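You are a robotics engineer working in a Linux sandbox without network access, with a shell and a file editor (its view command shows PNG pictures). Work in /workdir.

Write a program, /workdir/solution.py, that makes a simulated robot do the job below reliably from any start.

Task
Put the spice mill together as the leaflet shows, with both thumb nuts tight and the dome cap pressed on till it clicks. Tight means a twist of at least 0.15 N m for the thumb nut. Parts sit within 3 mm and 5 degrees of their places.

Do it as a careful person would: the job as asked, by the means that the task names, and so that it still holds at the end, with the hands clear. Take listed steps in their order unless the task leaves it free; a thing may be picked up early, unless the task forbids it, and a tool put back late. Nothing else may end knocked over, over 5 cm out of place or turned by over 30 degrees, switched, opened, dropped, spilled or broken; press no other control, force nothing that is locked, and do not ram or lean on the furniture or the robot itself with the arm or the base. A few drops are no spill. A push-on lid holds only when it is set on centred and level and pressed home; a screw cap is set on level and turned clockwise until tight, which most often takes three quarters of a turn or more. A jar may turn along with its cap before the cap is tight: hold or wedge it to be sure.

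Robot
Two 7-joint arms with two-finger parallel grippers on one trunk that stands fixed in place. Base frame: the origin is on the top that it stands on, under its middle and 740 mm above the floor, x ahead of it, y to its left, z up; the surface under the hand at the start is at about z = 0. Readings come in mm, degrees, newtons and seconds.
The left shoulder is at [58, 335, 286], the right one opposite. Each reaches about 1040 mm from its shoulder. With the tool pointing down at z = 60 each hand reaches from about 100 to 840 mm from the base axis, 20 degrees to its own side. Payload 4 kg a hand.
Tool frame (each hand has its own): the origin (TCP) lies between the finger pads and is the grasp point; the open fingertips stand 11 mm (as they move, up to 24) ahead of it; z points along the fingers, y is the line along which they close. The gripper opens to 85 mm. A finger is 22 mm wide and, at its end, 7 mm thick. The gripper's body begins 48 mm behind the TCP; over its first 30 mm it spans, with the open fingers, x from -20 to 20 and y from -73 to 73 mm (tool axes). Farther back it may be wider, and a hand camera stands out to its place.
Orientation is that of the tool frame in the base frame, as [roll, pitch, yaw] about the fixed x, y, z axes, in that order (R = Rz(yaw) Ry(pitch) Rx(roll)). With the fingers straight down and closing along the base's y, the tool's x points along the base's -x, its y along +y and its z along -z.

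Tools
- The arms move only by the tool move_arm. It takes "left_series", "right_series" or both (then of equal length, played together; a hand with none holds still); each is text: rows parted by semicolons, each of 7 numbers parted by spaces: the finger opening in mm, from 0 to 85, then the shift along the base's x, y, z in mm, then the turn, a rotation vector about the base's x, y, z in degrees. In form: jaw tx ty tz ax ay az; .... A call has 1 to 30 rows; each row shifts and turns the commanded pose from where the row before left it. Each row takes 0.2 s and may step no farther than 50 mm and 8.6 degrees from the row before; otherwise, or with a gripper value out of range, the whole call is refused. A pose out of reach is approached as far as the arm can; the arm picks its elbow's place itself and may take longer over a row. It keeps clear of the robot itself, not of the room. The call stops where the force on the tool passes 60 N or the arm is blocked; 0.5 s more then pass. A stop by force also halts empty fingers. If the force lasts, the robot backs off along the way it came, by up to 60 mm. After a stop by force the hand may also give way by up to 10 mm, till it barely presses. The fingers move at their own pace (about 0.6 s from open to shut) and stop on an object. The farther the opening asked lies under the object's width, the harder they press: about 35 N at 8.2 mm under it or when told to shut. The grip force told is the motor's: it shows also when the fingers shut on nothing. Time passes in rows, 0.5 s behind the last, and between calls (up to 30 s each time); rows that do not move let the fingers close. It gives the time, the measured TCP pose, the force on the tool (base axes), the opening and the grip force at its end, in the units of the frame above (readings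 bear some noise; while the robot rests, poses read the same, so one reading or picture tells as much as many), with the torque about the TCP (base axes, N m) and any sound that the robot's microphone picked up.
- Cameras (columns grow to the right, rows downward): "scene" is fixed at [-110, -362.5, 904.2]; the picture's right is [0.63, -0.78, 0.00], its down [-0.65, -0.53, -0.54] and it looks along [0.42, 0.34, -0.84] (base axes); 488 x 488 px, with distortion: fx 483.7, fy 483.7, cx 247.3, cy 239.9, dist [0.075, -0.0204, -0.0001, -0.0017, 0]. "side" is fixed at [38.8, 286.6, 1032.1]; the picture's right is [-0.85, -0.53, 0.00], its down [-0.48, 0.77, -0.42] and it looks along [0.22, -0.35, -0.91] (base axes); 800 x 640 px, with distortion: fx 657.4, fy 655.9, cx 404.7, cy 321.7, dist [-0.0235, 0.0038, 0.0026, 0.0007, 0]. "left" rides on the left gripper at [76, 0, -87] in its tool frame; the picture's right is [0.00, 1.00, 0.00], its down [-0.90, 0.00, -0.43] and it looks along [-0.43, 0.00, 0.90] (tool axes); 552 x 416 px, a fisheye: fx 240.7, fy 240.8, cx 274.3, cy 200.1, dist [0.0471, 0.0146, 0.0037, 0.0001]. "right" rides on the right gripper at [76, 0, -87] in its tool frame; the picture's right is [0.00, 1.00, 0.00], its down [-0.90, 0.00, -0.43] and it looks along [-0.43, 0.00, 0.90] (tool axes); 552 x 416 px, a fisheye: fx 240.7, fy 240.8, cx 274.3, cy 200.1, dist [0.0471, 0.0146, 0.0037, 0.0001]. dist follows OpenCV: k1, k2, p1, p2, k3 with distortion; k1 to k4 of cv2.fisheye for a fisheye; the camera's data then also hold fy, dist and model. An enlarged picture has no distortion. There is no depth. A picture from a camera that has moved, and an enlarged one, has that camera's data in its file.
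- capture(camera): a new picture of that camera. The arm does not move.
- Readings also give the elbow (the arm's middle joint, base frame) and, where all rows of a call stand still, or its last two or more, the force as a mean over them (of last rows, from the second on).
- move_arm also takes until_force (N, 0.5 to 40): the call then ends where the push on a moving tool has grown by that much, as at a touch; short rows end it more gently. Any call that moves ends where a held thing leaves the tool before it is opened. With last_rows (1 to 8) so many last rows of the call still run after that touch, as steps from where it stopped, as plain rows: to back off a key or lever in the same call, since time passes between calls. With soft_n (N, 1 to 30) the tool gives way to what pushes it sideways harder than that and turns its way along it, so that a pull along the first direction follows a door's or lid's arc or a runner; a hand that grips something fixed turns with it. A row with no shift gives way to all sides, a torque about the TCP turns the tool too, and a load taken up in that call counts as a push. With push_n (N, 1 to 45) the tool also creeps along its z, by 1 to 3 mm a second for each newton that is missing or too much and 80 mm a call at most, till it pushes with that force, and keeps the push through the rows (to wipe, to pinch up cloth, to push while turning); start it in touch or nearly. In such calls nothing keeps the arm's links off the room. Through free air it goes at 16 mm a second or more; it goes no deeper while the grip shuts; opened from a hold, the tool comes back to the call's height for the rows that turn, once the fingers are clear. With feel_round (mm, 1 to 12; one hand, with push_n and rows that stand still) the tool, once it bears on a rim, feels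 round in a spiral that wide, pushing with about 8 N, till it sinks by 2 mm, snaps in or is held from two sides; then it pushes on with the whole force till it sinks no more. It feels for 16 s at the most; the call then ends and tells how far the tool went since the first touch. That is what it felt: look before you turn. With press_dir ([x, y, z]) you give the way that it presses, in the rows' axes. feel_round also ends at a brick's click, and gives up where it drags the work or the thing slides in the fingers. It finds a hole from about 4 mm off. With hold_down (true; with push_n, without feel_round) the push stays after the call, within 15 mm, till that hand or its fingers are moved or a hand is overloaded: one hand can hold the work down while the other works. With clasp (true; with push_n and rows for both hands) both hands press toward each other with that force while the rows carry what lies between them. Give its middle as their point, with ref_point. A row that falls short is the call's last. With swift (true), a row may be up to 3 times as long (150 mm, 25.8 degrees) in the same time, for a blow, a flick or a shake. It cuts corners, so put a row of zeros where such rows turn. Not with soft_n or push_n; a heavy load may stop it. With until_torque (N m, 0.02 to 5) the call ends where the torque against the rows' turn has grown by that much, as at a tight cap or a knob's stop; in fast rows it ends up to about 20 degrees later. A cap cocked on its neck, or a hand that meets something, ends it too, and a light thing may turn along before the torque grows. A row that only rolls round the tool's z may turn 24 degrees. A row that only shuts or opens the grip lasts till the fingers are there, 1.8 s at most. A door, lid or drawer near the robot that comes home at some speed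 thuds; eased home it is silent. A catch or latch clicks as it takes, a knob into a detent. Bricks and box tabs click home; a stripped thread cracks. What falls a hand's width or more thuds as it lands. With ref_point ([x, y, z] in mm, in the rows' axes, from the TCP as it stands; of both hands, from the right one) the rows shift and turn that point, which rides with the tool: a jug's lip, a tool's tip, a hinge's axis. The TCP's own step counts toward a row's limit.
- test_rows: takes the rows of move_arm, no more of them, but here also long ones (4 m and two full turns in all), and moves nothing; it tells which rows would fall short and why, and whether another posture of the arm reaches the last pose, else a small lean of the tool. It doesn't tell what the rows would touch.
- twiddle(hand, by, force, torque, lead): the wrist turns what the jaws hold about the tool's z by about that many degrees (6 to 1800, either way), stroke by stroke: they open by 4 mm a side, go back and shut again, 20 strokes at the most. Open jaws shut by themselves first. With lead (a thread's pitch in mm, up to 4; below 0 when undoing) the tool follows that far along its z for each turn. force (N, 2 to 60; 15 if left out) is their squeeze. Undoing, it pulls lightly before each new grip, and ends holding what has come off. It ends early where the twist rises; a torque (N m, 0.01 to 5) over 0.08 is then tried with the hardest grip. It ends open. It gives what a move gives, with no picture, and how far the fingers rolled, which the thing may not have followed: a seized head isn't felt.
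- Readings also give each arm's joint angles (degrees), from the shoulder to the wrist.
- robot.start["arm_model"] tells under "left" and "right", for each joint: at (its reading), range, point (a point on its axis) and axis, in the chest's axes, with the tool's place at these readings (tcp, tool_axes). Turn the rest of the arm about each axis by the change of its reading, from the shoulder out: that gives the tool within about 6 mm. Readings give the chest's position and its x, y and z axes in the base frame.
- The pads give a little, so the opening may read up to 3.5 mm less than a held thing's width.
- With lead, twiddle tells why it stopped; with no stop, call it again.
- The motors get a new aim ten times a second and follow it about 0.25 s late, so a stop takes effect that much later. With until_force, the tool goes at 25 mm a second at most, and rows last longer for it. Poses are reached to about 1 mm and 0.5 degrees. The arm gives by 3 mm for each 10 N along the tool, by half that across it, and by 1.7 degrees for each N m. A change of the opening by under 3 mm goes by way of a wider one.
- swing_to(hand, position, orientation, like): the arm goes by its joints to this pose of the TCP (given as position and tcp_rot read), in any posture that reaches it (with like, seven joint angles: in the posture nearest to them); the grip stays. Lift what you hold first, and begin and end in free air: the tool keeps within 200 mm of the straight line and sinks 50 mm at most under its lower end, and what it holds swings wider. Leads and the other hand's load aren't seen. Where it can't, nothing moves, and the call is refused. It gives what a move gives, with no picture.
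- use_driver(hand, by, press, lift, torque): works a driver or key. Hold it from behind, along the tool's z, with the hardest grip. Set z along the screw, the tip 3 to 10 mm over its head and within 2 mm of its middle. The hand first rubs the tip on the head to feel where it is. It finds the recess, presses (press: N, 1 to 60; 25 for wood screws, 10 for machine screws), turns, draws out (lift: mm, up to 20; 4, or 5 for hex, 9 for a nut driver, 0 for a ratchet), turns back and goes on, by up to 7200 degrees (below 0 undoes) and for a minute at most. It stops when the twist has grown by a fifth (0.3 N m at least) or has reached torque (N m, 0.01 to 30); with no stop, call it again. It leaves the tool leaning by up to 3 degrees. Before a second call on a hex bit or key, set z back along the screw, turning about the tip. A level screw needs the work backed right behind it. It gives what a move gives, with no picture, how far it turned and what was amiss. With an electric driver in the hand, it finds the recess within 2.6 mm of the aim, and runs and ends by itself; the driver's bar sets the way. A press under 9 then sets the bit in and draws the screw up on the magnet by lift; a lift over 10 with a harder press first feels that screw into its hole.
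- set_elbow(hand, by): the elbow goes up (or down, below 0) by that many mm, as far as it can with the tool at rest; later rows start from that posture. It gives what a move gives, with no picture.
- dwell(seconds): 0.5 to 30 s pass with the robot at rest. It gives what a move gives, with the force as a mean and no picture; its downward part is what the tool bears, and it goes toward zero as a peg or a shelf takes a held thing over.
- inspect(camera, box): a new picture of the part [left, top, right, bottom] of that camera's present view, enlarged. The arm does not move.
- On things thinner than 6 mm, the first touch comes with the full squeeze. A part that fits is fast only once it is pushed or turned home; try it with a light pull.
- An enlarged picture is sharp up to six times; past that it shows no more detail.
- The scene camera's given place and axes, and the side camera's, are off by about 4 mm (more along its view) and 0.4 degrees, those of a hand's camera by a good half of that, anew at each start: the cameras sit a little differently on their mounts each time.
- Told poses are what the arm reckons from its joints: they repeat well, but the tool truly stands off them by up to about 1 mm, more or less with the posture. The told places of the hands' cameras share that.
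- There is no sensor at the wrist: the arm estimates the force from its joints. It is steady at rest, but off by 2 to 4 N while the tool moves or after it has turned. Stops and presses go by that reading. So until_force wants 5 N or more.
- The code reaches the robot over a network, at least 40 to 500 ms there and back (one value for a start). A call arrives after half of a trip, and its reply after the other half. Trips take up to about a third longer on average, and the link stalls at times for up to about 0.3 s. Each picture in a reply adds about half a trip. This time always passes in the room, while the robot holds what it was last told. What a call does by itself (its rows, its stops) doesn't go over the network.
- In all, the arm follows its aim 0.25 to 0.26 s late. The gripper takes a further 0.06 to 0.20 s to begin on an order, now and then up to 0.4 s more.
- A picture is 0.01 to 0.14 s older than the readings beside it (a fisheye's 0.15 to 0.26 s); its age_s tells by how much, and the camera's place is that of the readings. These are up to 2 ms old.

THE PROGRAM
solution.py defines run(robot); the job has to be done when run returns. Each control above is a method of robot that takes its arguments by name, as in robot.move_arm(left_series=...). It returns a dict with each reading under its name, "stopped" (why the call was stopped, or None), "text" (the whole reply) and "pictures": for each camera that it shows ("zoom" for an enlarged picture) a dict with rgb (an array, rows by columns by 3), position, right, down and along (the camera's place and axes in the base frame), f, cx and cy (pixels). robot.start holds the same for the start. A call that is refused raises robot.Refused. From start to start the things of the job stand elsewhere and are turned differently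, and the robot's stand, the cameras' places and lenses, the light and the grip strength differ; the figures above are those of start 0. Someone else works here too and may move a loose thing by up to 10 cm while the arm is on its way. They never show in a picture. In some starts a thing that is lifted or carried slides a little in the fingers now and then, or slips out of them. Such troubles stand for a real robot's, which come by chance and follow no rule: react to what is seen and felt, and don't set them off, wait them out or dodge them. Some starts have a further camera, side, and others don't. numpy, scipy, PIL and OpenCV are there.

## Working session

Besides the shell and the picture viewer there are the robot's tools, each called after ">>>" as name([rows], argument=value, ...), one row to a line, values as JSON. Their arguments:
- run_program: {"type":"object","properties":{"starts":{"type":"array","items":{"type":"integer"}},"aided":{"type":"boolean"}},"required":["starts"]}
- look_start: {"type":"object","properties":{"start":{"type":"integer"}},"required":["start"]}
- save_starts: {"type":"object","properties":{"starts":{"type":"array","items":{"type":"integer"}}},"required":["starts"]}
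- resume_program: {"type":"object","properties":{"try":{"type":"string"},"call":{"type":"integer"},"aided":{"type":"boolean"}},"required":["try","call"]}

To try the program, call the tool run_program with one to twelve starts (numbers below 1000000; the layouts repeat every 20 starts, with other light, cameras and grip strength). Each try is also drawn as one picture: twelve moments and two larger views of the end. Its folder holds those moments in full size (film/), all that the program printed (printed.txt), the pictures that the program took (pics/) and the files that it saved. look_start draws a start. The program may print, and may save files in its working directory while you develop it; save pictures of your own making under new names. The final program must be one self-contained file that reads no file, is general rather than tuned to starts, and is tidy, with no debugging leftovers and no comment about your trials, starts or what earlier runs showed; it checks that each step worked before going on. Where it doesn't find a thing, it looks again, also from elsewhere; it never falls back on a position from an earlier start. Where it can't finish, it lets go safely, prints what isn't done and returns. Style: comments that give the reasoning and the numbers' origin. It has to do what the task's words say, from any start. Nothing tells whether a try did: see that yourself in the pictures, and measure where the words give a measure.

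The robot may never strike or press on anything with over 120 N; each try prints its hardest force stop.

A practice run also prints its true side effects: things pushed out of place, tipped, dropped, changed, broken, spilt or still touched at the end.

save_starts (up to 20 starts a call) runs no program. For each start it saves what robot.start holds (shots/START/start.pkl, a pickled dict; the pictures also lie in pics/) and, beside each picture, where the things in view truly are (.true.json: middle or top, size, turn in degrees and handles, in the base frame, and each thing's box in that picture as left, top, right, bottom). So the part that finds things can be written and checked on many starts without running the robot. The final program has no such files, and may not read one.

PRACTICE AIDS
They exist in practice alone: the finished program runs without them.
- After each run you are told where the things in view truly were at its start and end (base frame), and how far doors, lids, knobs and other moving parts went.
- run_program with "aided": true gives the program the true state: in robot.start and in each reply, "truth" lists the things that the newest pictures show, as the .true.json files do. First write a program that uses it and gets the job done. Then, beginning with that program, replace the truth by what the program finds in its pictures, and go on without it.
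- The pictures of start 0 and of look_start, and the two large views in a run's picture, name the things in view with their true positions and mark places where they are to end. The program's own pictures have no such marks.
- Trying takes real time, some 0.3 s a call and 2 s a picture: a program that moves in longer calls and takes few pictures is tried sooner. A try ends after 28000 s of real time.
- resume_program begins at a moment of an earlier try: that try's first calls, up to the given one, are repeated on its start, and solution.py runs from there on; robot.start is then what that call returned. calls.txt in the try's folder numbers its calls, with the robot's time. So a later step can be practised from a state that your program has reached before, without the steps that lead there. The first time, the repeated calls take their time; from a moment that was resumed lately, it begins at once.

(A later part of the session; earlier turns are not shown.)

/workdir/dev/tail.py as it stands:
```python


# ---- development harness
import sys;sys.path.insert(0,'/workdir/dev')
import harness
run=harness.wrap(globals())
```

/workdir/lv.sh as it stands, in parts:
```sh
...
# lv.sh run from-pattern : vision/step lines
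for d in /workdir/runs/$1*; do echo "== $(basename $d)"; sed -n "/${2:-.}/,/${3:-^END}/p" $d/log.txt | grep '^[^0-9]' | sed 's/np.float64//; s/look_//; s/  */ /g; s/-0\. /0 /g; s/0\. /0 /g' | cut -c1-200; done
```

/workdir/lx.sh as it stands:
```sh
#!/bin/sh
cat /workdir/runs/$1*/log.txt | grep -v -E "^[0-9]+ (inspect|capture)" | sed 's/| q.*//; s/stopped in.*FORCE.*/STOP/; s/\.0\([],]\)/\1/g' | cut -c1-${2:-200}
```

```bash
cd /workdir; sed -n '/INJECT bridge/,$p' runs/039_start4/log.txt | grep -E "PLAN|PRINT|REC" | sed 's/np.float64//; s/np.int64//; s/  */ /g' | cut -c1-150 | uniq | head -48; grep -E "^[0-9]+ (mo|sw)" runs/039_start4/log.txt | tail -6 | cut -c1-250; grep -B12 "no way there" runs/039_start16/log.txt | cut -c1-250
```

```text
PRINT Trying to fit the bridge: the bridge slipped out of the fingers.
 PLAN bridge [360.21 177.83 8.66] None 0.0s
 PLAN bridge [360.21 177.83 8.66] ('left', (20.5), 'tilt', 4, 'grip', (2)) 0.2s
 REC look_down_at bridge 0.91 [ 1.05 -0.82 -0.4 ] err[ 0.3 0. -1. ] yaw147 tilt90
 PLAN bridge [381.85 277.57 8.32] None 0.0s
 PLAN bridge [381.85 277.57 8.32] ('left', (20.5), 'tilt', 8, 'grip', (2)) 0.2s
 REC look_down_at bridge 0.90 [ 1.42 -0.06 -0.72] err[ 0.3 -0.5 -1.4] yaw166 tilt90
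 PLAN bridge [376.68 260.01 8.43] None 0.0s
 PLAN bridge [376.68 260.01 8.43] ('left', (20.6), 'tilt', 9, 'grip', (2)) 0.2s
 REC look_down_at bridge 0.88 [ 3.54 -0.46 -0.68] err[ 2.2 -0.4 -1. ] yaw161 tilt90
 PLAN bridge [383.35 276.91 8.25] None 0.0s
 PLAN bridge [383.35 276.91 8.25] ('left', (20.6), 'tilt', 8, 'grip', (2)) 0.1s
 REC look_down_at bridge 0.93 [ 1.49 0.02 -0.68] err[-0.2 -0.1 -1.2] yaw153 tilt90
 PLAN bridge [376.35 260.48 8.34] None 0.0s
 PLAN bridge [376.35 260.48 8.34] ('left', (20.6), 'tilt', 9, 'grip', (2)) 0.1s
 REC look_down_at bridge 0.93 [ 1.49 0.54 -0.64] err[-0.2 0. -1. ] yaw161 tilt90
PRINT Trying to fit the bridge: the bridge can't be gripped so that it goes onto the mill.
 PLAN bridge [376.64 258.62 8.36] None 0.0s
 PLAN bridge [376.64 258.62 8.36] ('left', (20.6), 'tilt', 9, 'grip', (2)) 0.2s
 REC look_down_at bridge 0.95 [ 0.91 1.09 -0.79] err[-0.4 0.7 -1.1] yaw161 tilt90
 PLAN bridge [376.23 259.27 8.39] None 0.0s
 PLAN bridge [376.23 259.27 8.39] ('left', (20.6), 'tilt', 9, 'grip', (2)) 0.2s
 REC look_down_at bridge 0.94 [ 1.32 0.56 -0.82] err[ 0.5 -0.2 -1.2] yaw161 tilt90
 PLAN bridge [375.19 260.03 8.35] None 0.0s
 PLAN bridge [375.19 260.03 8.35] ('left', (20.6), 'tilt', 9, 'grip', (2)) 0.2s
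 REC look_down_at bridge 0.93 [ 1.28 0.7 -0.7 ] err[ 0.5 -0.3 -1.1] yaw163 tilt90
 PLAN bridge [375.44 260.11 8.4 ] None 0.0s
 PLAN bridge [375.44 260.11 8.4 ] ('left', (20.6), 'tilt', 9, 'grip', (2)) 0.2s
 REC look_down_at bridge 0.85 [ 5.21 -1.03 -0.68] err[ 4.7 -1.9 -1. ] yaw162 tilt90
 PLAN bridge [375.93 260.57 8.35] None 0.0s
 PLAN bridge [375.93 260.57 8.35] ('left', (20.6), 'tilt', 8, 'grip', (2)) 0.2s
 REC look_down_at bridge 0.94 [ 0.97 0.71 -0.68] err[-0.1 0.3 -1.1] yaw163 tilt90
PRINT Trying to fit the bridge: the bridge can't be gripped so that it goes onto the mill.
 PLAN bridge [383.75 279.37 8.29] None 0.0s
 PLAN bridge [383.75 279.37 8.29] ('left', (20.6), 'tilt', 8, 'grip', (2)) 0.1s
 REC look_down_at bridge 0.94 [ 0.99 -0. -0.45] err[-0.3 0.4 -1. ] yaw154 tilt90
 PLAN bridge [384.5 280.12 8.24] None 0.0s
 PLAN bridge [384.5 280.12 8.24] ('left', (20.6), 'tilt', 8, 'grip', (2)) 0.1s
 REC look_down_at bridge 0.94 [ 0.84 -0.42 -0.7 ] err[ 0.4 -0.3 -1.4] yaw154 tilt90
PRINT Trying to fit the bridge: the left arm has no way there.
PRINT Trying to let go: the left arm has no way there.
PRINT Not done: fit the bridge, put the first thumb nut on, tighten the first thumb nut, put the second thumb nut on, tighten the second thumb nut, fi
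469 mo l  t988 389.6,278.9,57.7 -179.7,9.5,-25.7 F-0.6,0.1,1.1 Mz-0.03 w19.2/0  | q 160,-40,140,119,39,46,-21
470 mo l until_force=9.0 t991 389,278.6,30.8 -179.7,9.5,-25.7 F1.4,0.3,-2.3 Mz0.17 w19.2/0  | q 160,-44,140,120,44,43,-26
471 mo l  t992 388.9,278.7,30.8 -179.7,9.5,-25.7 F1.8,0.9,-2.2 Mz0.19 w8.8/33  | q 160,-44,140,120,44,43,-26
472 mo l  t993 389,278,66.6 -179.8,9.5,-25.7 F-0.6,0.7,-2.4 Mz0.11 w8.8/34  | q 157,-40,135,119,40,48,-22
473 mo l  t998 390.5,450.3,409.5 179.8,-0.1,19.8 F0.3,0.5,-1.1 Mz0.08 w8.8/34  | q 113,-6,131,84,4,92,-2
474 swing_to REFUSED it found no way there; nothing moved
228 capture {'camera': 'right'}
229 inspect {'camera': 'right', 'box': [219, 94, 333, 208]}
  ID [225. 180.] 62.5 True 0.47 spindle 97 0.9s err[ 2.6 -0.4  0.6] yaw-50 tilt97
  PLAN spindle [230.57 183.13   7.94] ('left', np.float64(46.3), 'tilt', 58, 'grip', np.int64(8)) 0.5s
230 mo r  t481 424.6,-396.6,330.3 -179.8,0,-11.6 F-1.4,-1.1,-0.8 Mz-0.04 w85.3/0  | q -6,8,6,93,-1,78,0
231 mo r  t483 390.1,-450.2,410.5 -179.8,-0.2,-20.1 F0.9,-1.8,0.9 Mz-0.04 w85.3/0  | q -11,5,10,83,-1,93,1
232 sw r  t484 390.3,-449.7,410 -179.8,-0.1,-20 F-0.2,-1.7,2.7 Mz-0.02 w85.3/0  | q -18,5,3,82,0,93,0
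233 mo l  t489 251.2,259.3,198.4 179.9,0.2,-105.4 F-1.9,-1,3.1 Mz-0.01 w85.3/0  | q 5,-5,-14,134,-1,51,88
234 mo l until_force=12.0 t491 251.6,259.1,155 179.9,0.2,-105.3 F-1.1,0.1,-0.5 Mz0.07 w85.3/0  | q 6,1,-15,139,1,40,85
235 inspect {'camera': 'left', 'box': [206, 22, 344, 159]}
  REC look_down_at spindle 0.57 [ 0.06  0.28 -0.03] err[-0.3  0.3 -0.7] yaw-50 tilt97
236 mo l  t496 389.5,449.4,409.9 -179.9,0.1,19.7 F1.4,-0.4,-2.8 Mz0.16 w85.3/0  | q -15,5,6,82,0,93,1
PRINT Trying to fit the spindle: the left arm has no way there.
```

```bash
cd /workdir; grep -B1 "swing_to REF" runs/03*/log.txt | grep -v "^--" | grep -v REFUSED | sed 's/runs.//; s/.log.txt//; s/F[-0-9.,]* Mz[-0-9.]*//' | cut -c1-170; echo; grep -h -B1 -E "^[0-9]+ sw .* w[0-9.]+/[1-9][0-9]" runs/03*/log.txt | grep -v -E "w0/|^--"| sed 's/F[-0-9.,]* Mz[-0-9.]*//' | head -8; echo; grep -E "^[0-9]+ (mo|sw) l" runs/039_start4/log.txt | sed 's/F[-0-9.,]* Mz[-0-9.]*//; s/until_force=[0-9.]*//' | awk '$1>285' | awk 'NR%5==0' | cut -c1-130
```

```text
035_start0-306 mo l  t712 391.2,450.2,411.8 180,-0.1,20.1  w85.2/0  | q 46,23,99,83,157,-100,-150
035_start0-316 mo l  t739 391.1,449.1,411.8 180,0,20  w85.2/0  | q 46,24,101,84,156,-100,-149
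035_start0-323 mo l  t752 391.1,449.5,411.8 -180,0.1,19.8  w85.2/0  | q 45,26,102,83,154,-102,-146
035_start0-344 mo l  t804 391.2,450,412.2 -180,-0.2,20  w85.2/0  | q 46,26,103,84,154,-101,-147
039_start4-473 mo l  t998 390.5,450.3,409.5 179.8,-0.1,19.8  w8.8/34  | q 113,-6,131,84,4,92,-2

138 mo l  t318 389,450.4,411.2 179.7,0.1,20.3  w42.8/25  | q -5,5,18,83,-2,93,2
139 sw l  t320 389.7,449.8,409.8 179.8,0.1,20.2  w42.8/24  | q -16,5,5,82,-1,93,1
266 mo r  t603 390.8,-451.2,410.1 -179.8,0,-20.2  w8.2/34  | q -5,5,18,83,-2,93,2
267 sw r  t605 390.2,-449.9,410 -179.8,-0.1,-20.2  w8.2/34  | q -19,5,1,82,0,93,0
353 mo l  t801 67.2,-231.8,271 -179.7,20.2,49.8  w24/28  | q 74,27,-10,82,-12,58,-127
354 sw l  t808 389.9,450.1,409.7 -179.8,0.1,19.7  w24/28  | q -16,5,5,82,0,93,1
364 mo l  t761 389.8,449.3,412 -179.8,0.4,19.9  w9.2/34  | q -6,5,15,82,-1,94,2
365 sw l  t762 389.9,450.2,410.3 -179.9,-0.1,19.9  w9.2/33  | q -18,5,2,82,0,93,0

294 mo l  t631 387,275.4,57 -179.3,9.8,-14.2  w18.4/0  | q 26,34,22,118,-16,40,20
299 mo l  t640 387.1,281.2,34.4 135.2,0.1,-25.1  w9.2/34  | q -20,52,-1,107,-34,61,72
306 mo l  t653 306.5,284.5,127.6 179.8,0.5,-18.6  w85.2/0  | q 8,11,-2,136,0,34,8
313 mo l  t664 381.7,256.9,67.5 -178.3,9.9,-18.3  w9.2/34  | q 15,32,1,118,3,40,1
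318 mo l  t675 379.9,269.4,321.5 -179.8,0.6,0.1  w85.2/0  | q 53,3,45,102,-2,77,-7
327 mo l  t690 388.6,274,32.6 -179.9,9.8,-26.6  w18.8/0  | q 37,41,36,119,-30,40,46
332 mo l  t698 386.5,281.3,35.4 135.2,0.4,-25.4  w19.2/0  | q -6,53,19,107,-46,71,84
340 mo l  t716 381.6,258.5,59.3 179.6,9.2,-19.2  w18.8/0  | q 27,33,19,119,-14,39,21
346 mo l  t724 388.5,281.4,47.6 135.2,0.1,-25.3  w9.2/34  | q -20,50,-1,106,-33,62,71
351 mo l  t734 388.4,281.5,222.3 135.4,0.1,-25.2  w23.2/0  | q -20,30,0,101,-30,84,57
360 mo l  t752 381.8,256.2,59.6 -177.5,10.2,-18.5  w18.8/0  | q 15,33,0,118,5,39,-1
365 sw l  t762 389.9,450.2,410.3 -179.9,-0.1,19.9  w9.2/33  | q -18,5,2,82,0,93,0
370 mo l  t778 385.7,283.2,112.2 135.1,0,-25  w19.2/0  | q -27,43,-11,106,-27,67,61
379 mo l  t795 380.5,257.3,56.4 -177.4,9.5,-18.3  w18.8/0  | q 11,33,-6,118,10,38,-6
384 sw l  t806 389.9,449.7,409.6 179.7,0.1,19.9  w9.2/34  | q -19,5,2,82,0,93,1
389 mo l  t822 385.4,281.3,110.7 135.1,0.1,-25  w19.2/0  | q -27,43,-10,107,-27,66,61
398 mo l  t838 378.7,259.4,56.7 -177.6,9.7,-16.2  w18.8/0  | q 10,33,-6,119,10,38,-7
403 sw l  t849 390.4,449.3,409.7 180,0.1,19.9  w8.8/33  | q -19,5,1,82,0,93,0
408 mo l  t865 384.5,281.5,110.9 135,0.1,-25.1  w19.2/0  | q -27,43,-11,107,-27,66,61
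417 mo l  t882 381.3,259.6,56.8 179,11.2,-18.8  w18.8/0  | q 6,35,-9,116,8,41,-2
422 mo l  t895 384.9,281.3,203.9 135,-0.1,-25  w8.8/34  | q -24,32,-6,103,-28,80,57
427 mo l  t911 380.7,271,317.4 -180,-0.1,0.1  w85.2/0  | q 2,3,-9,101,1,75,-11
436 mo l  t927 380.6,260,27.6 -179.4,9.7,-16.8  w18.8/0  | q 10,37,-5,119,7,34,-3
441 mo l  t935 376.9,259.6,28.4 -134.8,0.5,-20  w19.2/0  | q 67,52,26,122,33,36,-58
448 mo l  t949 316.3,313.7,198.7 179.7,0.2,-26.4  w85.2/0  | q 41,1,39,128,-1,51,25
455 mo l  t963 387.3,278.5,31.6 -179.5,9,-26.1  w9.2/34  | q 33,39,31,120,-27,36,42
460 mo l  t972 375.2,258.1,111.9 -134.9,-0.3,-20.2  w19.2/0  | q 92,56,67,124,-10,40,-5
469 mo l  t988 389.6,278.9,57.7 -179.7,9.5,-25.7  w19.2/0  | q 160,-40,140,119,39,46,-21
```

```bash
cd /workdir; sed -n '/INJECT spindle/,/nowhere/p' runs/039_start19/log.txt | grep -v -E "^[0-9]+ (inspect|capture)|ID.* 0\.[012]" | sed 's/np.float64//; s/np.int64//; s/  */ /g; s/| q.*//; s/stopped in.*FORCE.*/STOP/; s/until_force/uf/; s/ Mz[-0-9.]*//' | cut -c1-150 | head -90
```

```text
INJECT spindle
197 mo l t453 354.5,15.4,172.3 179.7,-0.6,-40.7 F3.6,-0.9,-1.5 w18.5/0 
198 mo l t455 354,16.1,202.3 179.8,-0.6,-40.7 F2.4,-1.2,-0.9 w0/30 
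PRINT Trying to fit the spindle: the spindle slipped out of the fingers.
> recover
199 mo l t456 354,16.1,202.1 179.8,-0.6,-40.7 F2.7,-0.7,-1.5 w4/0 
200 mo l t458 353.7,16.1,220.1 179.8,-0.7,-40.6 F3.5,-2.5,0.2 w4/0 
STEP fit the spindle 14:22 call 200 cpu 33 t458
201 mo l uf=12.0 t461 327.7,53.8,219.8 180,-0.1,-59.9 F1.4,1.3,-1.3 w84.7/0 
 FIT look_again_at box 1 0.49 [ 0.63 1.78 -0. ] [0. 0. 0.2] err[-0.4 0.9 0.1] yaw-146 tilt0
 FIT look_again_at box 1 0.32 [2.22 1.97 0. ] [ 0. -0. -2.6] err[-2.1 -1.9 0.1] yaw-146 tilt0
 FIT look_again_at box 1 0.49 [ 3.28 -1.32 -0. ] [ 0. 0. -0.3] err[-0.8 0.6 0.1] yaw-146 tilt0
 FIT look_again_at box 1 0.29 [-0.42 0.49 0. ] [-0. 0. -0.2] err[7.3 2.4 0.1] yaw-146 tilt0
PRINT Trying to fit the spindle: the box isn't where it was.
> recover
STEP fit the spindle 14:22 call 202 cpu 33 t461
203 mo l uf=12.0 t468 353,16.2,340.2 180,0,-59.9 F-1.3,-0.4,1 w84.7/0 
 REC follow_box box 0.86 [-0.65 0.77 -0. ] err[-0.8 0.7 0.1] yaw-146 tilt0
 REC follow_box box 0.57 [ 1.32 2.85 -0. ] err[ 1.1 -3.2 0.1] yaw-146 tilt0
 REC follow_box box 0.88 [ 5.15 -4.97 -0. ] err[-1. 0.9 0.1] yaw-146 tilt0
 REC follow_box box 0.47 [ 0.6 0.74 -0. ] err[-5.5 0.7 0.1] yaw-146 tilt0
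 REC follow_box box 0.59 [-1.12 3.84 0. ] err[-13.2 3.8 0.1] yaw-146 tilt0
 REC follow_box box 0.53 [-4.5 0.93 0. ] err[ 1.3 12.8 0.1] yaw-146 tilt0
205 mo l uf=12.0 t475 327.2,54.8,219.7 180,0,-59.9 F0.2,1.7,0.5 w84.7/0 
 FIT look_again_at box 1 0.58 [ 0.78 0.16 -0. ] [0. 0. 0.7] err[-0.2 1.1 0.1] yaw-146 tilt0
 FIT look_again_at box 1 0.59 [-2.25 -2.5 -0. ] [ 0. 0. -4.3] err[-0.2 1. 0.1] yaw-146 tilt0
 FIT look_again_at box 1 0.59 [-1.05 2.33 0. ] [-0. -0. 0.] err[0.8 0.1 0.1] yaw-146 tilt0
 FIT look_again_at box 1 0.27 [-0.77 -0.9 -0. ] [ 0. -0. -0.1] err[7. 2.8 0.1] yaw-146 tilt0
 FIT shows_seated spindle 1 0.55 [ 0.01 0.51 -0.55] [ 0.8 -0.3 0. ] err[ 15.1 -10.3 -25.4] yaw133 tilt0
> search_mill spindle
208 mo l uf=12.0 t481 353.9,17.5,270.1 180,0,-59.9 F-0.6,0.8,1.7 w84.7/0 
 ID [353.8 18.07] 70 True 0.76 spindle 0 0.9s err[ -1.8 3.1 -12.9] yaw133 tilt0
 ID [353.8 18.07] 70 True 0.44 spindle 88 1.0s err[ 63.1 -58.1 3.2] yaw133 tilt0
 ID [353.8 18.07] 70 True 0.4 spindle 88 0.9s err[ 59.2 -62.4 29.3] yaw133 tilt0
 PLAN spindle [337.19 31.12 113.11] ('right', (0.0), 'tilt', 0, 'grip', (0)) 0.1s
210 mo l t491 389.6,450.1,410.9 -179.9,0,20.1 F-0.7,-1.8,0.2 w84.7/0 
211 mo r t498 282.9,-19.1,224.8 179.8,-0.2,44.9 F-3.1,-0.8,0.4 w84.7/0 
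 REC look_down_at spindle 0.89 [ 2.33 -2.24 0. ] err[ 0.5 0.9 -12.9] yaw133 tilt0
213 mo r uf=12.0 t503 339.5,28.1,204.9 179.8,-0.1,44.8 F2.3,0.3,0 w18/0 
 FIT look_again_at spindle 1 0.64 [-0.69 -0.95 0. ] [-0. -0. -0.] err[ -0.2 -0.1 -12.9] yaw133 tilt0
 FIT look_again_at spindle 1 0.75 [-0.3 -0.41 0. ] [-0. -0. -0.] err[ -2. -1.8 -12.9] yaw133 tilt0
 FIT look_again_at spindle 1 0.74 [0.63 0.53 0. ] [-0. -0. -0.] err[ -2.1 -1.8 -12.9] yaw133 tilt0
 FIT look_again_at spindle 1 0.74 [0.7 0.59 0. ] [-0. -0. -0.] err[ -2. -1.8 -12.9] yaw133 tilt0
215 mo r t505 336.6,25.6,204.6 179.9,-0.1,34.9 F1.3,1.1,0.1 w18/0 
216 mo r uf=9.0 t509 336.6,26.3,149.1 179.8,-0.1,35 F-1.9,-1.5,-1.4 w18/0 
217 mo r t511 336.7,26.4,149.4 179.9,-0.1,35 F-2.4,-1.3,-1.3 w7.9/42 
218 mo r t512 337.1,25.5,184.9 179.8,-0.2,35 F-1.1,-0.5,0 w7.9/43 
219 mo r t515 304.3,-36.8,243.9 179.9,0,49.8 F-0.8,-1.1,-0.5 w7.9/42 
 REC look_down_at box 0.88 [ 0.49 -0.68 0. ] err[0.3 0.4 0.1] yaw-146 tilt0
 FIT look_in_hand spindle 1 0.62 [ 0.91 0.07 -2.72] [ 0.1 -1.2 0. ] err[-2.2 -2.4 -9.7] yaw148 tilt0
 FIT look_in_hand spindle 1 0.61 [ 0.2 0.07 -1.41] [ 0.2 -2. 0. ] err[ -2.9 -3.2 -15. ] yaw148 tilt0
 FIT look_in_hand spindle 1 0.62 [ 0.6 -0.07 -0.71] [ 0. -3.5 0. ] err[ -3.3 -3.4 -19.6] yaw148 tilt0
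 FIT look_in_hand spindle 1 0.63 [ 0.67 -0.06 -1.91] [ 0. -4.1 0. ] err[ -3.6 -3.9 -22.4] yaw148 tilt0
 FIT look_in_hand spindle 1 0.62 [ 1.15 0. -0.19] [0.1 2.8 0. ] err[ -3. -3.2 -16.1] yaw148 tilt0
222 mo r t520 353.9,16.6,220.3 179.9,-1.3,49.3 F-0.5,-0.4,-1.2 w7.9/42 
223 mo r uf=12.0 t523 353.5,16.2,166.4 179.9,-1.2,49.3 F-1.2,-1.1,-0.4 w7.9/42 
 FIT look_again_at box 1 0.98 [-0.44 -0.39 0. ] [-0. 0. 0.] err[-0.1 0. 0.1] yaw-146 tilt0
 FIT look_again_at box 2 0.95 [0.1 0.15 0.5 ] [-0. 0. -0.] err[-0. 0.2 0.6] yaw-146 tilt0
 FIT look_in_hand spindle 1 0.65 [ 1.24 0.03 -1.98] [ 0. -1.8 0. ] err[-1.1 -1.3 -8.2] yaw148 tilt1
 FIT look_in_hand spindle 1 0.61 [ 0.59 -0.11 -2.31] [-0.1 -2.4 -0. ] err[ -2. -2.3 -19.8] yaw148 tilt1
 FIT look_in_hand spindle 1 0.64 [1.28 0. 1.14] [-0. 3.1 -0. ] err[ -1.6 -1.9 -15.3] yaw148 tilt1
 FIT look_in_hand spindle 1 0.63 [0.64 0.12 0.63] [-0.1 0.1 -0. ] err[ -2.5 -3.2 -22.7] yaw148 tilt1
 FIT look_in_hand spindle 1 0.62 [0.37 0.12 0.19] [-0.2 -1. -0. ] err[ -3.1 -3.9 -26.3] yaw148 tilt1
 FIT look_in_hand spindle 1 0.64 [-0.43 -0.05 -0.99] [-0.1 -4. 0. ] err[-1. -1.2 -9. ] yaw148 tilt1
 FIT look_in_hand spindle 1 0.63 [0.22 0.2 0.6 ] [-0.1 2.4 0. ] err[ -3.3 -4.2 -34.4] yaw148 tilt1
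 FIT look_in_hand spindle 1 0.61 [-0.53 0.14 1.53] [0.1 4.2 0.1] err[ -2.7 -3.3 -43.4] yaw148 tilt1
> feel_onto
226 mo r t528 352,14.5,166.4 179.9,-2.8,49.3 F-0.3,0.2,-1.5 w7.9/43 
227 mo r uf=6.0 t533 352,14.4,143.3 179.9,-2.8,49.3 F0,-0.4,2.9 w7.9/42 STOP
228 mo r t534 351.7,14.2,146.4 179.9,-2.8,49.3 F1.9,-1.7,0.8 w7.9/42 
 FIT look_in_hand spindle 1 0.82 [ 0.88 0.06 -1.22] [-0. -0.5 0. ] err[-0.8 -0.1 -6.8] yaw148 tilt3
 FIT look_in_hand spindle 1 0.68 [ 0.6 0.02 -1.23] [-0. -1.9 0. ] err[ -1.3 -0.7 -10.9] yaw148 tilt3
 FIT look_in_hand spindle 1 0.70 [ 0.66 0.01 -1.08] [-0.1 -3.6 -0. ] err[ -1.8 -1.2 -15.1] yaw148 tilt3
 FIT look_in_hand spindle 1 0.67 [ 0.75 -0.01 -0.53] [-0.1 -1.9 -0. ] err[ -1.4 -0.8 -19.6] yaw148 tilt3
 FIT look_in_hand spindle 1 0.69 [ 0.82 -0.02 -0.52] [-0.1 -0. -0. ] err[ -0.8 -0.1 -23.5] yaw148 tilt3
 FIT look_in_hand spindle 1 0.62 [ 0.65 -0.03 -0.74] [-0.1 1. -0. ] err[ -0.5 0.2 -27.3] yaw148 tilt3
 FIT look_in_hand spindle 1 0.62 [ 0.83 -0.01 -0.52] [-0.1 0.6 -0. ] err[ -0.5 0.2 -31.5] yaw148 tilt3
 FIT look_in_hand spindle 1 0.65 [0.29 0.11 1.87] [-0. 2.9 -0. ] err[ -1.9 -1.5 -10.1] yaw148 tilt3
 FIT look_in_hand spindle 1 0.69 [0.24 0.16 1.53] [0. 0.9 0. ] err[ -2.2 -1.9 -13.8] yaw148 tilt3
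 FIT look_in_hand spindle 1 0.66 [-0.27 0.15 -0.17] [-0.1 0.5 -0. ] err[ -2.6 -2.4 -16.1] yaw148 tilt3
 FIT look_in_hand spindle 1 0.84 [0.08 0.06 2.18] [-0. 5.9 0. ] err[ -0.8 -0.2 -22.3] yaw148 tilt3
 FIT look_in_hand spindle 1 0.75 [-0.28 0.13 0.7 ] [-0.1 0.6 -0. ] err[ -2.5 -2.3 -25. ] yaw148 tilt3
 FIT look_in_hand spindle 1 0.72 [-0.15 0.16 1.88] [-0.2 -1. -0. ] err[ -2.9 -2.9 -30.1] yaw148 tilt3
 FIT look_in_hand spindle 1 0.70 [-0.18 0.13 1.35] [-0.1 0.2 -0. ] err[ -2.5 -2.3 -33.6] yaw148 tilt3
 FIT look_in_hand spindle 1 0.60 [0.02 0.09 1.28] [0. 3.6 0. ] err[ -0.9 -0.2 -37.5] yaw148 tilt3
 FIT look_in_hand spindle 1 0.67 [0.48 0.12 2.74] [0. 1.6 0. ] err[ -1.4 -0.9 -43. ] yaw148 tilt3
 FIT look_in_hand spindle 1 0.69 [0.07 0.14 0.75] [0.1 1.5 0. ] err[ -1.7 -1.2 -45. ] yaw148 tilt3
 FIT look_in_hand spindle 1 0.65 [-0.8 0.13 0.74] [0.5 0.4 0.2] err[-4.5 -4.3 -8.9] yaw148 tilt3
 FIT look_in_hand spindle 1 0.63 [-0.83 0.15 0.28] [0.5 0.3 0.2] err[ -4.5 -4.3 -12.4] yaw148 tilt3
 FIT look_in_hand spindle 1 0.74 [-0.16 0.27 3.4 ] [0. 6.1 0. ] err[ -2.1 -2. -23.6] yaw148 tilt3
```

```bash
cd /workdir; cat > lc.sh <<'E'
#!/bin/sh
# lc.sh run from to [drop-regex]
sed -n "/$2/,/$3/p" /workdir/runs/$1/log.txt | sed "/$3/q" | grep -v -E "^[0-9]+ (inspect|capture)|ID.* (True|False) -?0\.[012]|${4:-ZZZ}" | sed 's/np.float64//; s/np.int64//; s/  */ /g; s/| q.*//; s/stopped in.*FORCE.*/STOP/; s/until_force/uf/; s/ Mz[-0-9.]*//; s/look_//; s/ t[0-9]* / /' | cut -c1-140
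E
chmod +x lc.sh; ./lc.sh 039_start2 "INJECT drawer" "CRASH" "^[0-9]+ (mo|sw) [lr]  t|FIT.* 1 0|uf=12|until_force=12|^> rec|^STEP" | head -50; echo; ./lc.sh 039_start12 "STEP put the second" "STEP fit the collar" "^[0-9]+ |FIT" | head -30
```

```text
INJECT drawer
PRINT Trying to put the drawer in: the drawer slipped out of the fingers.
> clear_front
> survey drawer
 ID [ 92.5 -93.75] 43.75 True 0.61 drawer 90 1.8s err[-0.1 1.2 -1. ] yaw-43 tilt90
 PLAN drawer [ 91.93 -82.79 28. ] None 0.0s
 PLAN drawer [ 91.93 -82.79 28. ] None 0.2s
> push_into_open
 REC down_at drawer 0.62 [-0.9 -0.51 0.78] err[-1. 0.7 -0.4] yaw-43 tilt90
PRINT Trying to put the drawer in: the drawer couldn't be gripped where it lay.
> clear_front
> search_mill drawer
 ID [ 209.31 -108.78] 70 True 0.46 drawer 180 1.8s err[196.2 -2.8 -3.9] yaw-41 tilt90
 ID [ 209.31 -108.78] 70 True 0.37 drawer 177 1.8s err[188.2 -10.2 46.1] yaw-41 tilt90
 ID [ 209.31 -108.78] 70 True 0.37 drawer 88 1.7s err[202. 15.6 71.6] yaw-41 tilt90
 ID [ 209.31 -108.78] 70 True 0.4 drawer 0 1.8s err[191.2 -4.1 102.7] yaw-41 tilt90
 ID [ 209.31 -108.78] 70 True 0.34 drawer 0 1.7s err[190.4 14.7 128.7] yaw-41 tilt90
> survey drawer
 ID [ 50. -133.75] 47.5 True 0.63 drawer 90 1.8s err[0.2 0.5 0.2] yaw-41 tilt90
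 PLAN drawer [ 41.19 -135.53 29.2 ] None 0.0s
 PLAN drawer [ 41.19 -135.53 29.2 ] ('left', (27.0), 'tilt', 30, 'grip', (7)) 0.1s
 REC down_at drawer 0.53 [-0.01 -1.12 0.24] err[ 0.2 -0.6 0.3] yaw-41 tilt90
 FIT again_at drawer 2 0.86 [-0.1 0.25 -0.41] [ 0.6 0.2 -0.1] err[ 0. -0.7 -0.7] yaw-41 tilt90
87 mo l uf=9.0 94.7,-154.1,78.3 178.9,-30.5,-130.8 F0.4,-1.7,-0.9 w14/0 STOP
PRINT Trying to put the drawer in: the drawer was in the fingers' way.
> clear_front
> survey drawer
 ID [ 65. -135.] 42.5 True 0.58 drawer 90 1.9s err[ 0.1 0.8 -1.1] yaw-42 tilt90
 ID [ 33.75 -135. ] 55.0 True 0.58 drawer 90 2.0s err[ 0. 0.8 -1.4] yaw-42 tilt90
 ID [ 23.75 -100. ] 22.5 True 0.31 drawer 174 1.9s err[ -3.6 17.1 -12.6] yaw-42 tilt90
 ID [ 35. -132.5] 57.5 True 0.62 drawer 90 1.9s err[-0.3 0.7 -1.1] yaw-42 tilt90
 PLAN drawer [ 40.66 -136.26 27.85] None 0.0s
 PLAN drawer [ 40.66 -136.26 27.85] ('right', (30.8), 'tilt', 30, 'grip', (10)) 0.1s
 REC down_at drawer 0.56 [-0.63 -0.34 1.32] err[-1. 0.4 -0.1] yaw-42 tilt90
 FIT again_at drawer 2 0.71 [0.29 0.32 0.35] [-0.4 0.4 0. ] err[-1. 0.1 0.2] yaw-42 tilt90
107 mo r uf=9.0 92.5,-153.4,78.4 -179,29.8,48.8 F-0.6,-1.7,0.6 w14.3/0 STOP
PRINT Trying to put the drawer in: the drawer was in the fingers' way.
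> clear_front
> survey drawer
 ID [ 48.75 -156.25] 16.25 True 0.54 drawer 97 2.0s err[-2.2 -2.3 0.3] yaw-42 tilt90
 ID [ 43.75 -143.75] 58.75 True 0.61 drawer 90 2.2s err[-0.4 -0.2 -0.7] yaw-42 tilt90
 PLAN drawer [ 40.55 -137.17 28.27] None 0.0s
 PLAN drawer [ 40.55 -137.17 28.27] None 0.1s
> push_into_open
 REC down_at drawer 0.54 [0.35 0.3 1.08] err[-0. 0.1 0.1] yaw-42 tilt90
PRINT Trying to put the drawer in: the drawer couldn't be gripped where it lay.
> clear_front
> survey drawer
 ID [ 73.75 -97.5 ] 57.5 True 0.6 drawer 90 2.3s err[ 0.4 1. -1.3] yaw-46 tilt90
 PLAN drawer [ 76.44 -100.97 27.71] None 0.0s

STEP put the second thumb nut on 14:34 call 411 cpu 62 t931
> survey nut
PRINT Trying to put the second thumb nut on: the nut is nowhere to be seen.
> recover
STEP put the second thumb nut on 14:36 call 456 cpu 69 t1054
> search_mill nut
 ID [368.29 29.45] 70 True 0.41 nut 88 1.4s err[ 3.5 -2.6 17.1] yaw-119 tilt180
 ID [368.29 29.45] 70 True 0.42 nut 38 1.8s err[ 7.1 -4.6 23.2] yaw131 tilt0
> survey nut
 ID [238.75 -91.25] 26.25 True 0.61 collar 91 2.1s err[0.6 0.1 0.7] yaw85 tilt90
 ID [242.5 -88.75] 22.5 True 0.56 collar 94 1.9s err[ 0.3 -0.6 1. ] yaw85 tilt90
 ID [ 315. -318.75] 20.0 True 0.78 cap 0 1.8s err[ 0.5 0.1 -0.5] yaw127 tilt0
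PRINT Trying to put the second thumb nut on: the nut is nowhere to be seen.
> recover
STEP put the second thumb nut on 14:39 call 504 cpu 85 t1189
> search_mill nut
 ID [368.6 28.26] 70 True 0.76 nut 179 1.7s err[ 0.1 -0.4 -0.6] yaw-119 tilt180
 ID [368.6 28.26] 70 True 0.64 nut 178 1.6s err[ 3.5 1.5 11.8] yaw-119 tilt180
 ID [368.6 28.26] 70 True 0.37 nut 176 1.6s err[-24.1 -21.1 -4.8] yaw131 tilt0
 ID [368.6 28.27] 70 True 0.48 nut 37 1.7s err[ 0.4 1.5 22.9] yaw131 tilt0
 PLAN nut [328.07 40.63 66.43] None 0.0s
 PLAN nut [328.07 40.63 66.43] ('left', (89.8), 'tilt', 20, 'grip', (3)) 14.8s
 REC down_at nut 0.60 [0.13 1.59 1.26] err[0.6 1.1 0.7] yaw-119 tilt180
 ID [328.55 42.06] 8 True 0.79 nut 178 1.2s err[0.9 0.6 1. ] yaw-119 tilt180
> set_down
> survey nut
 ID [198.75 35. ] 21.25 True 0.53 nut 91 1.9s err[0.4 1.3 0.7] yaw-136 tilt90
 ID [245. -92.5] 22.5 True 0.57 collar 92 1.9s err[1.4 0.8 0.5] yaw85 tilt90
 ID [242.5 -88.75] 22.5 True 0.55 collar 94 1.8s err[0.1 0.2 0.4] yaw85 tilt90
 ID [196.25 40. ] 25.0 True 0.63 nut 90 1.9s err[-2.6 3.5 0.9] yaw-136 tilt90
```

```bash
cd /workdir; ls; wc -l src/*.py; cat mk.sh; cat dev/inject.txt; cat dev/ed.py
```

```text
dev
lc.sh
lg.sh
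lv.sh
lx.sh
mk.sh
mont.py
pics
runs
shots
solution.py
src
start0
   97 src/10_geom.py
  164 src/20_shapes.py
  129 src/30_parts.py
  273 src/40_view.py
  185 src/50_arm.py
  215 src/60_room.py
  193 src/70_survey.py
  170 src/80_plan.py
  196 src/85_hands.py
  342 src/90_job.py
 1964 total
#!/bin/sh
cd /workdir; if [ "$1" = final ]; then cat src/*.py > solution.py; else cat src/*.py dev/tail.py > solution.py; fi; python -c "import solution"
0.75
import glob
def sub(f,a,b):
    f=glob.glob(f'/workdir/src/{f}*.py')[0] if isinstance(f,int) else f
    s=open(f).read();assert s.count(a)==1,(f,a,s.count(a));open(f,'w').write(s.replace(a,b))
def between(f,a,b,new):
    f=glob.glob(f'/workdir/src/{f}*.py')[0] if isinstance(f,int) else f
    s=open(f).read();assert s.count(a)==1,(f,a,s.count(a));i=s.index(a);j=s.index(b,i+1) if b else len(s);open(f,'w').write(s[:i]+new+s[j:])
```

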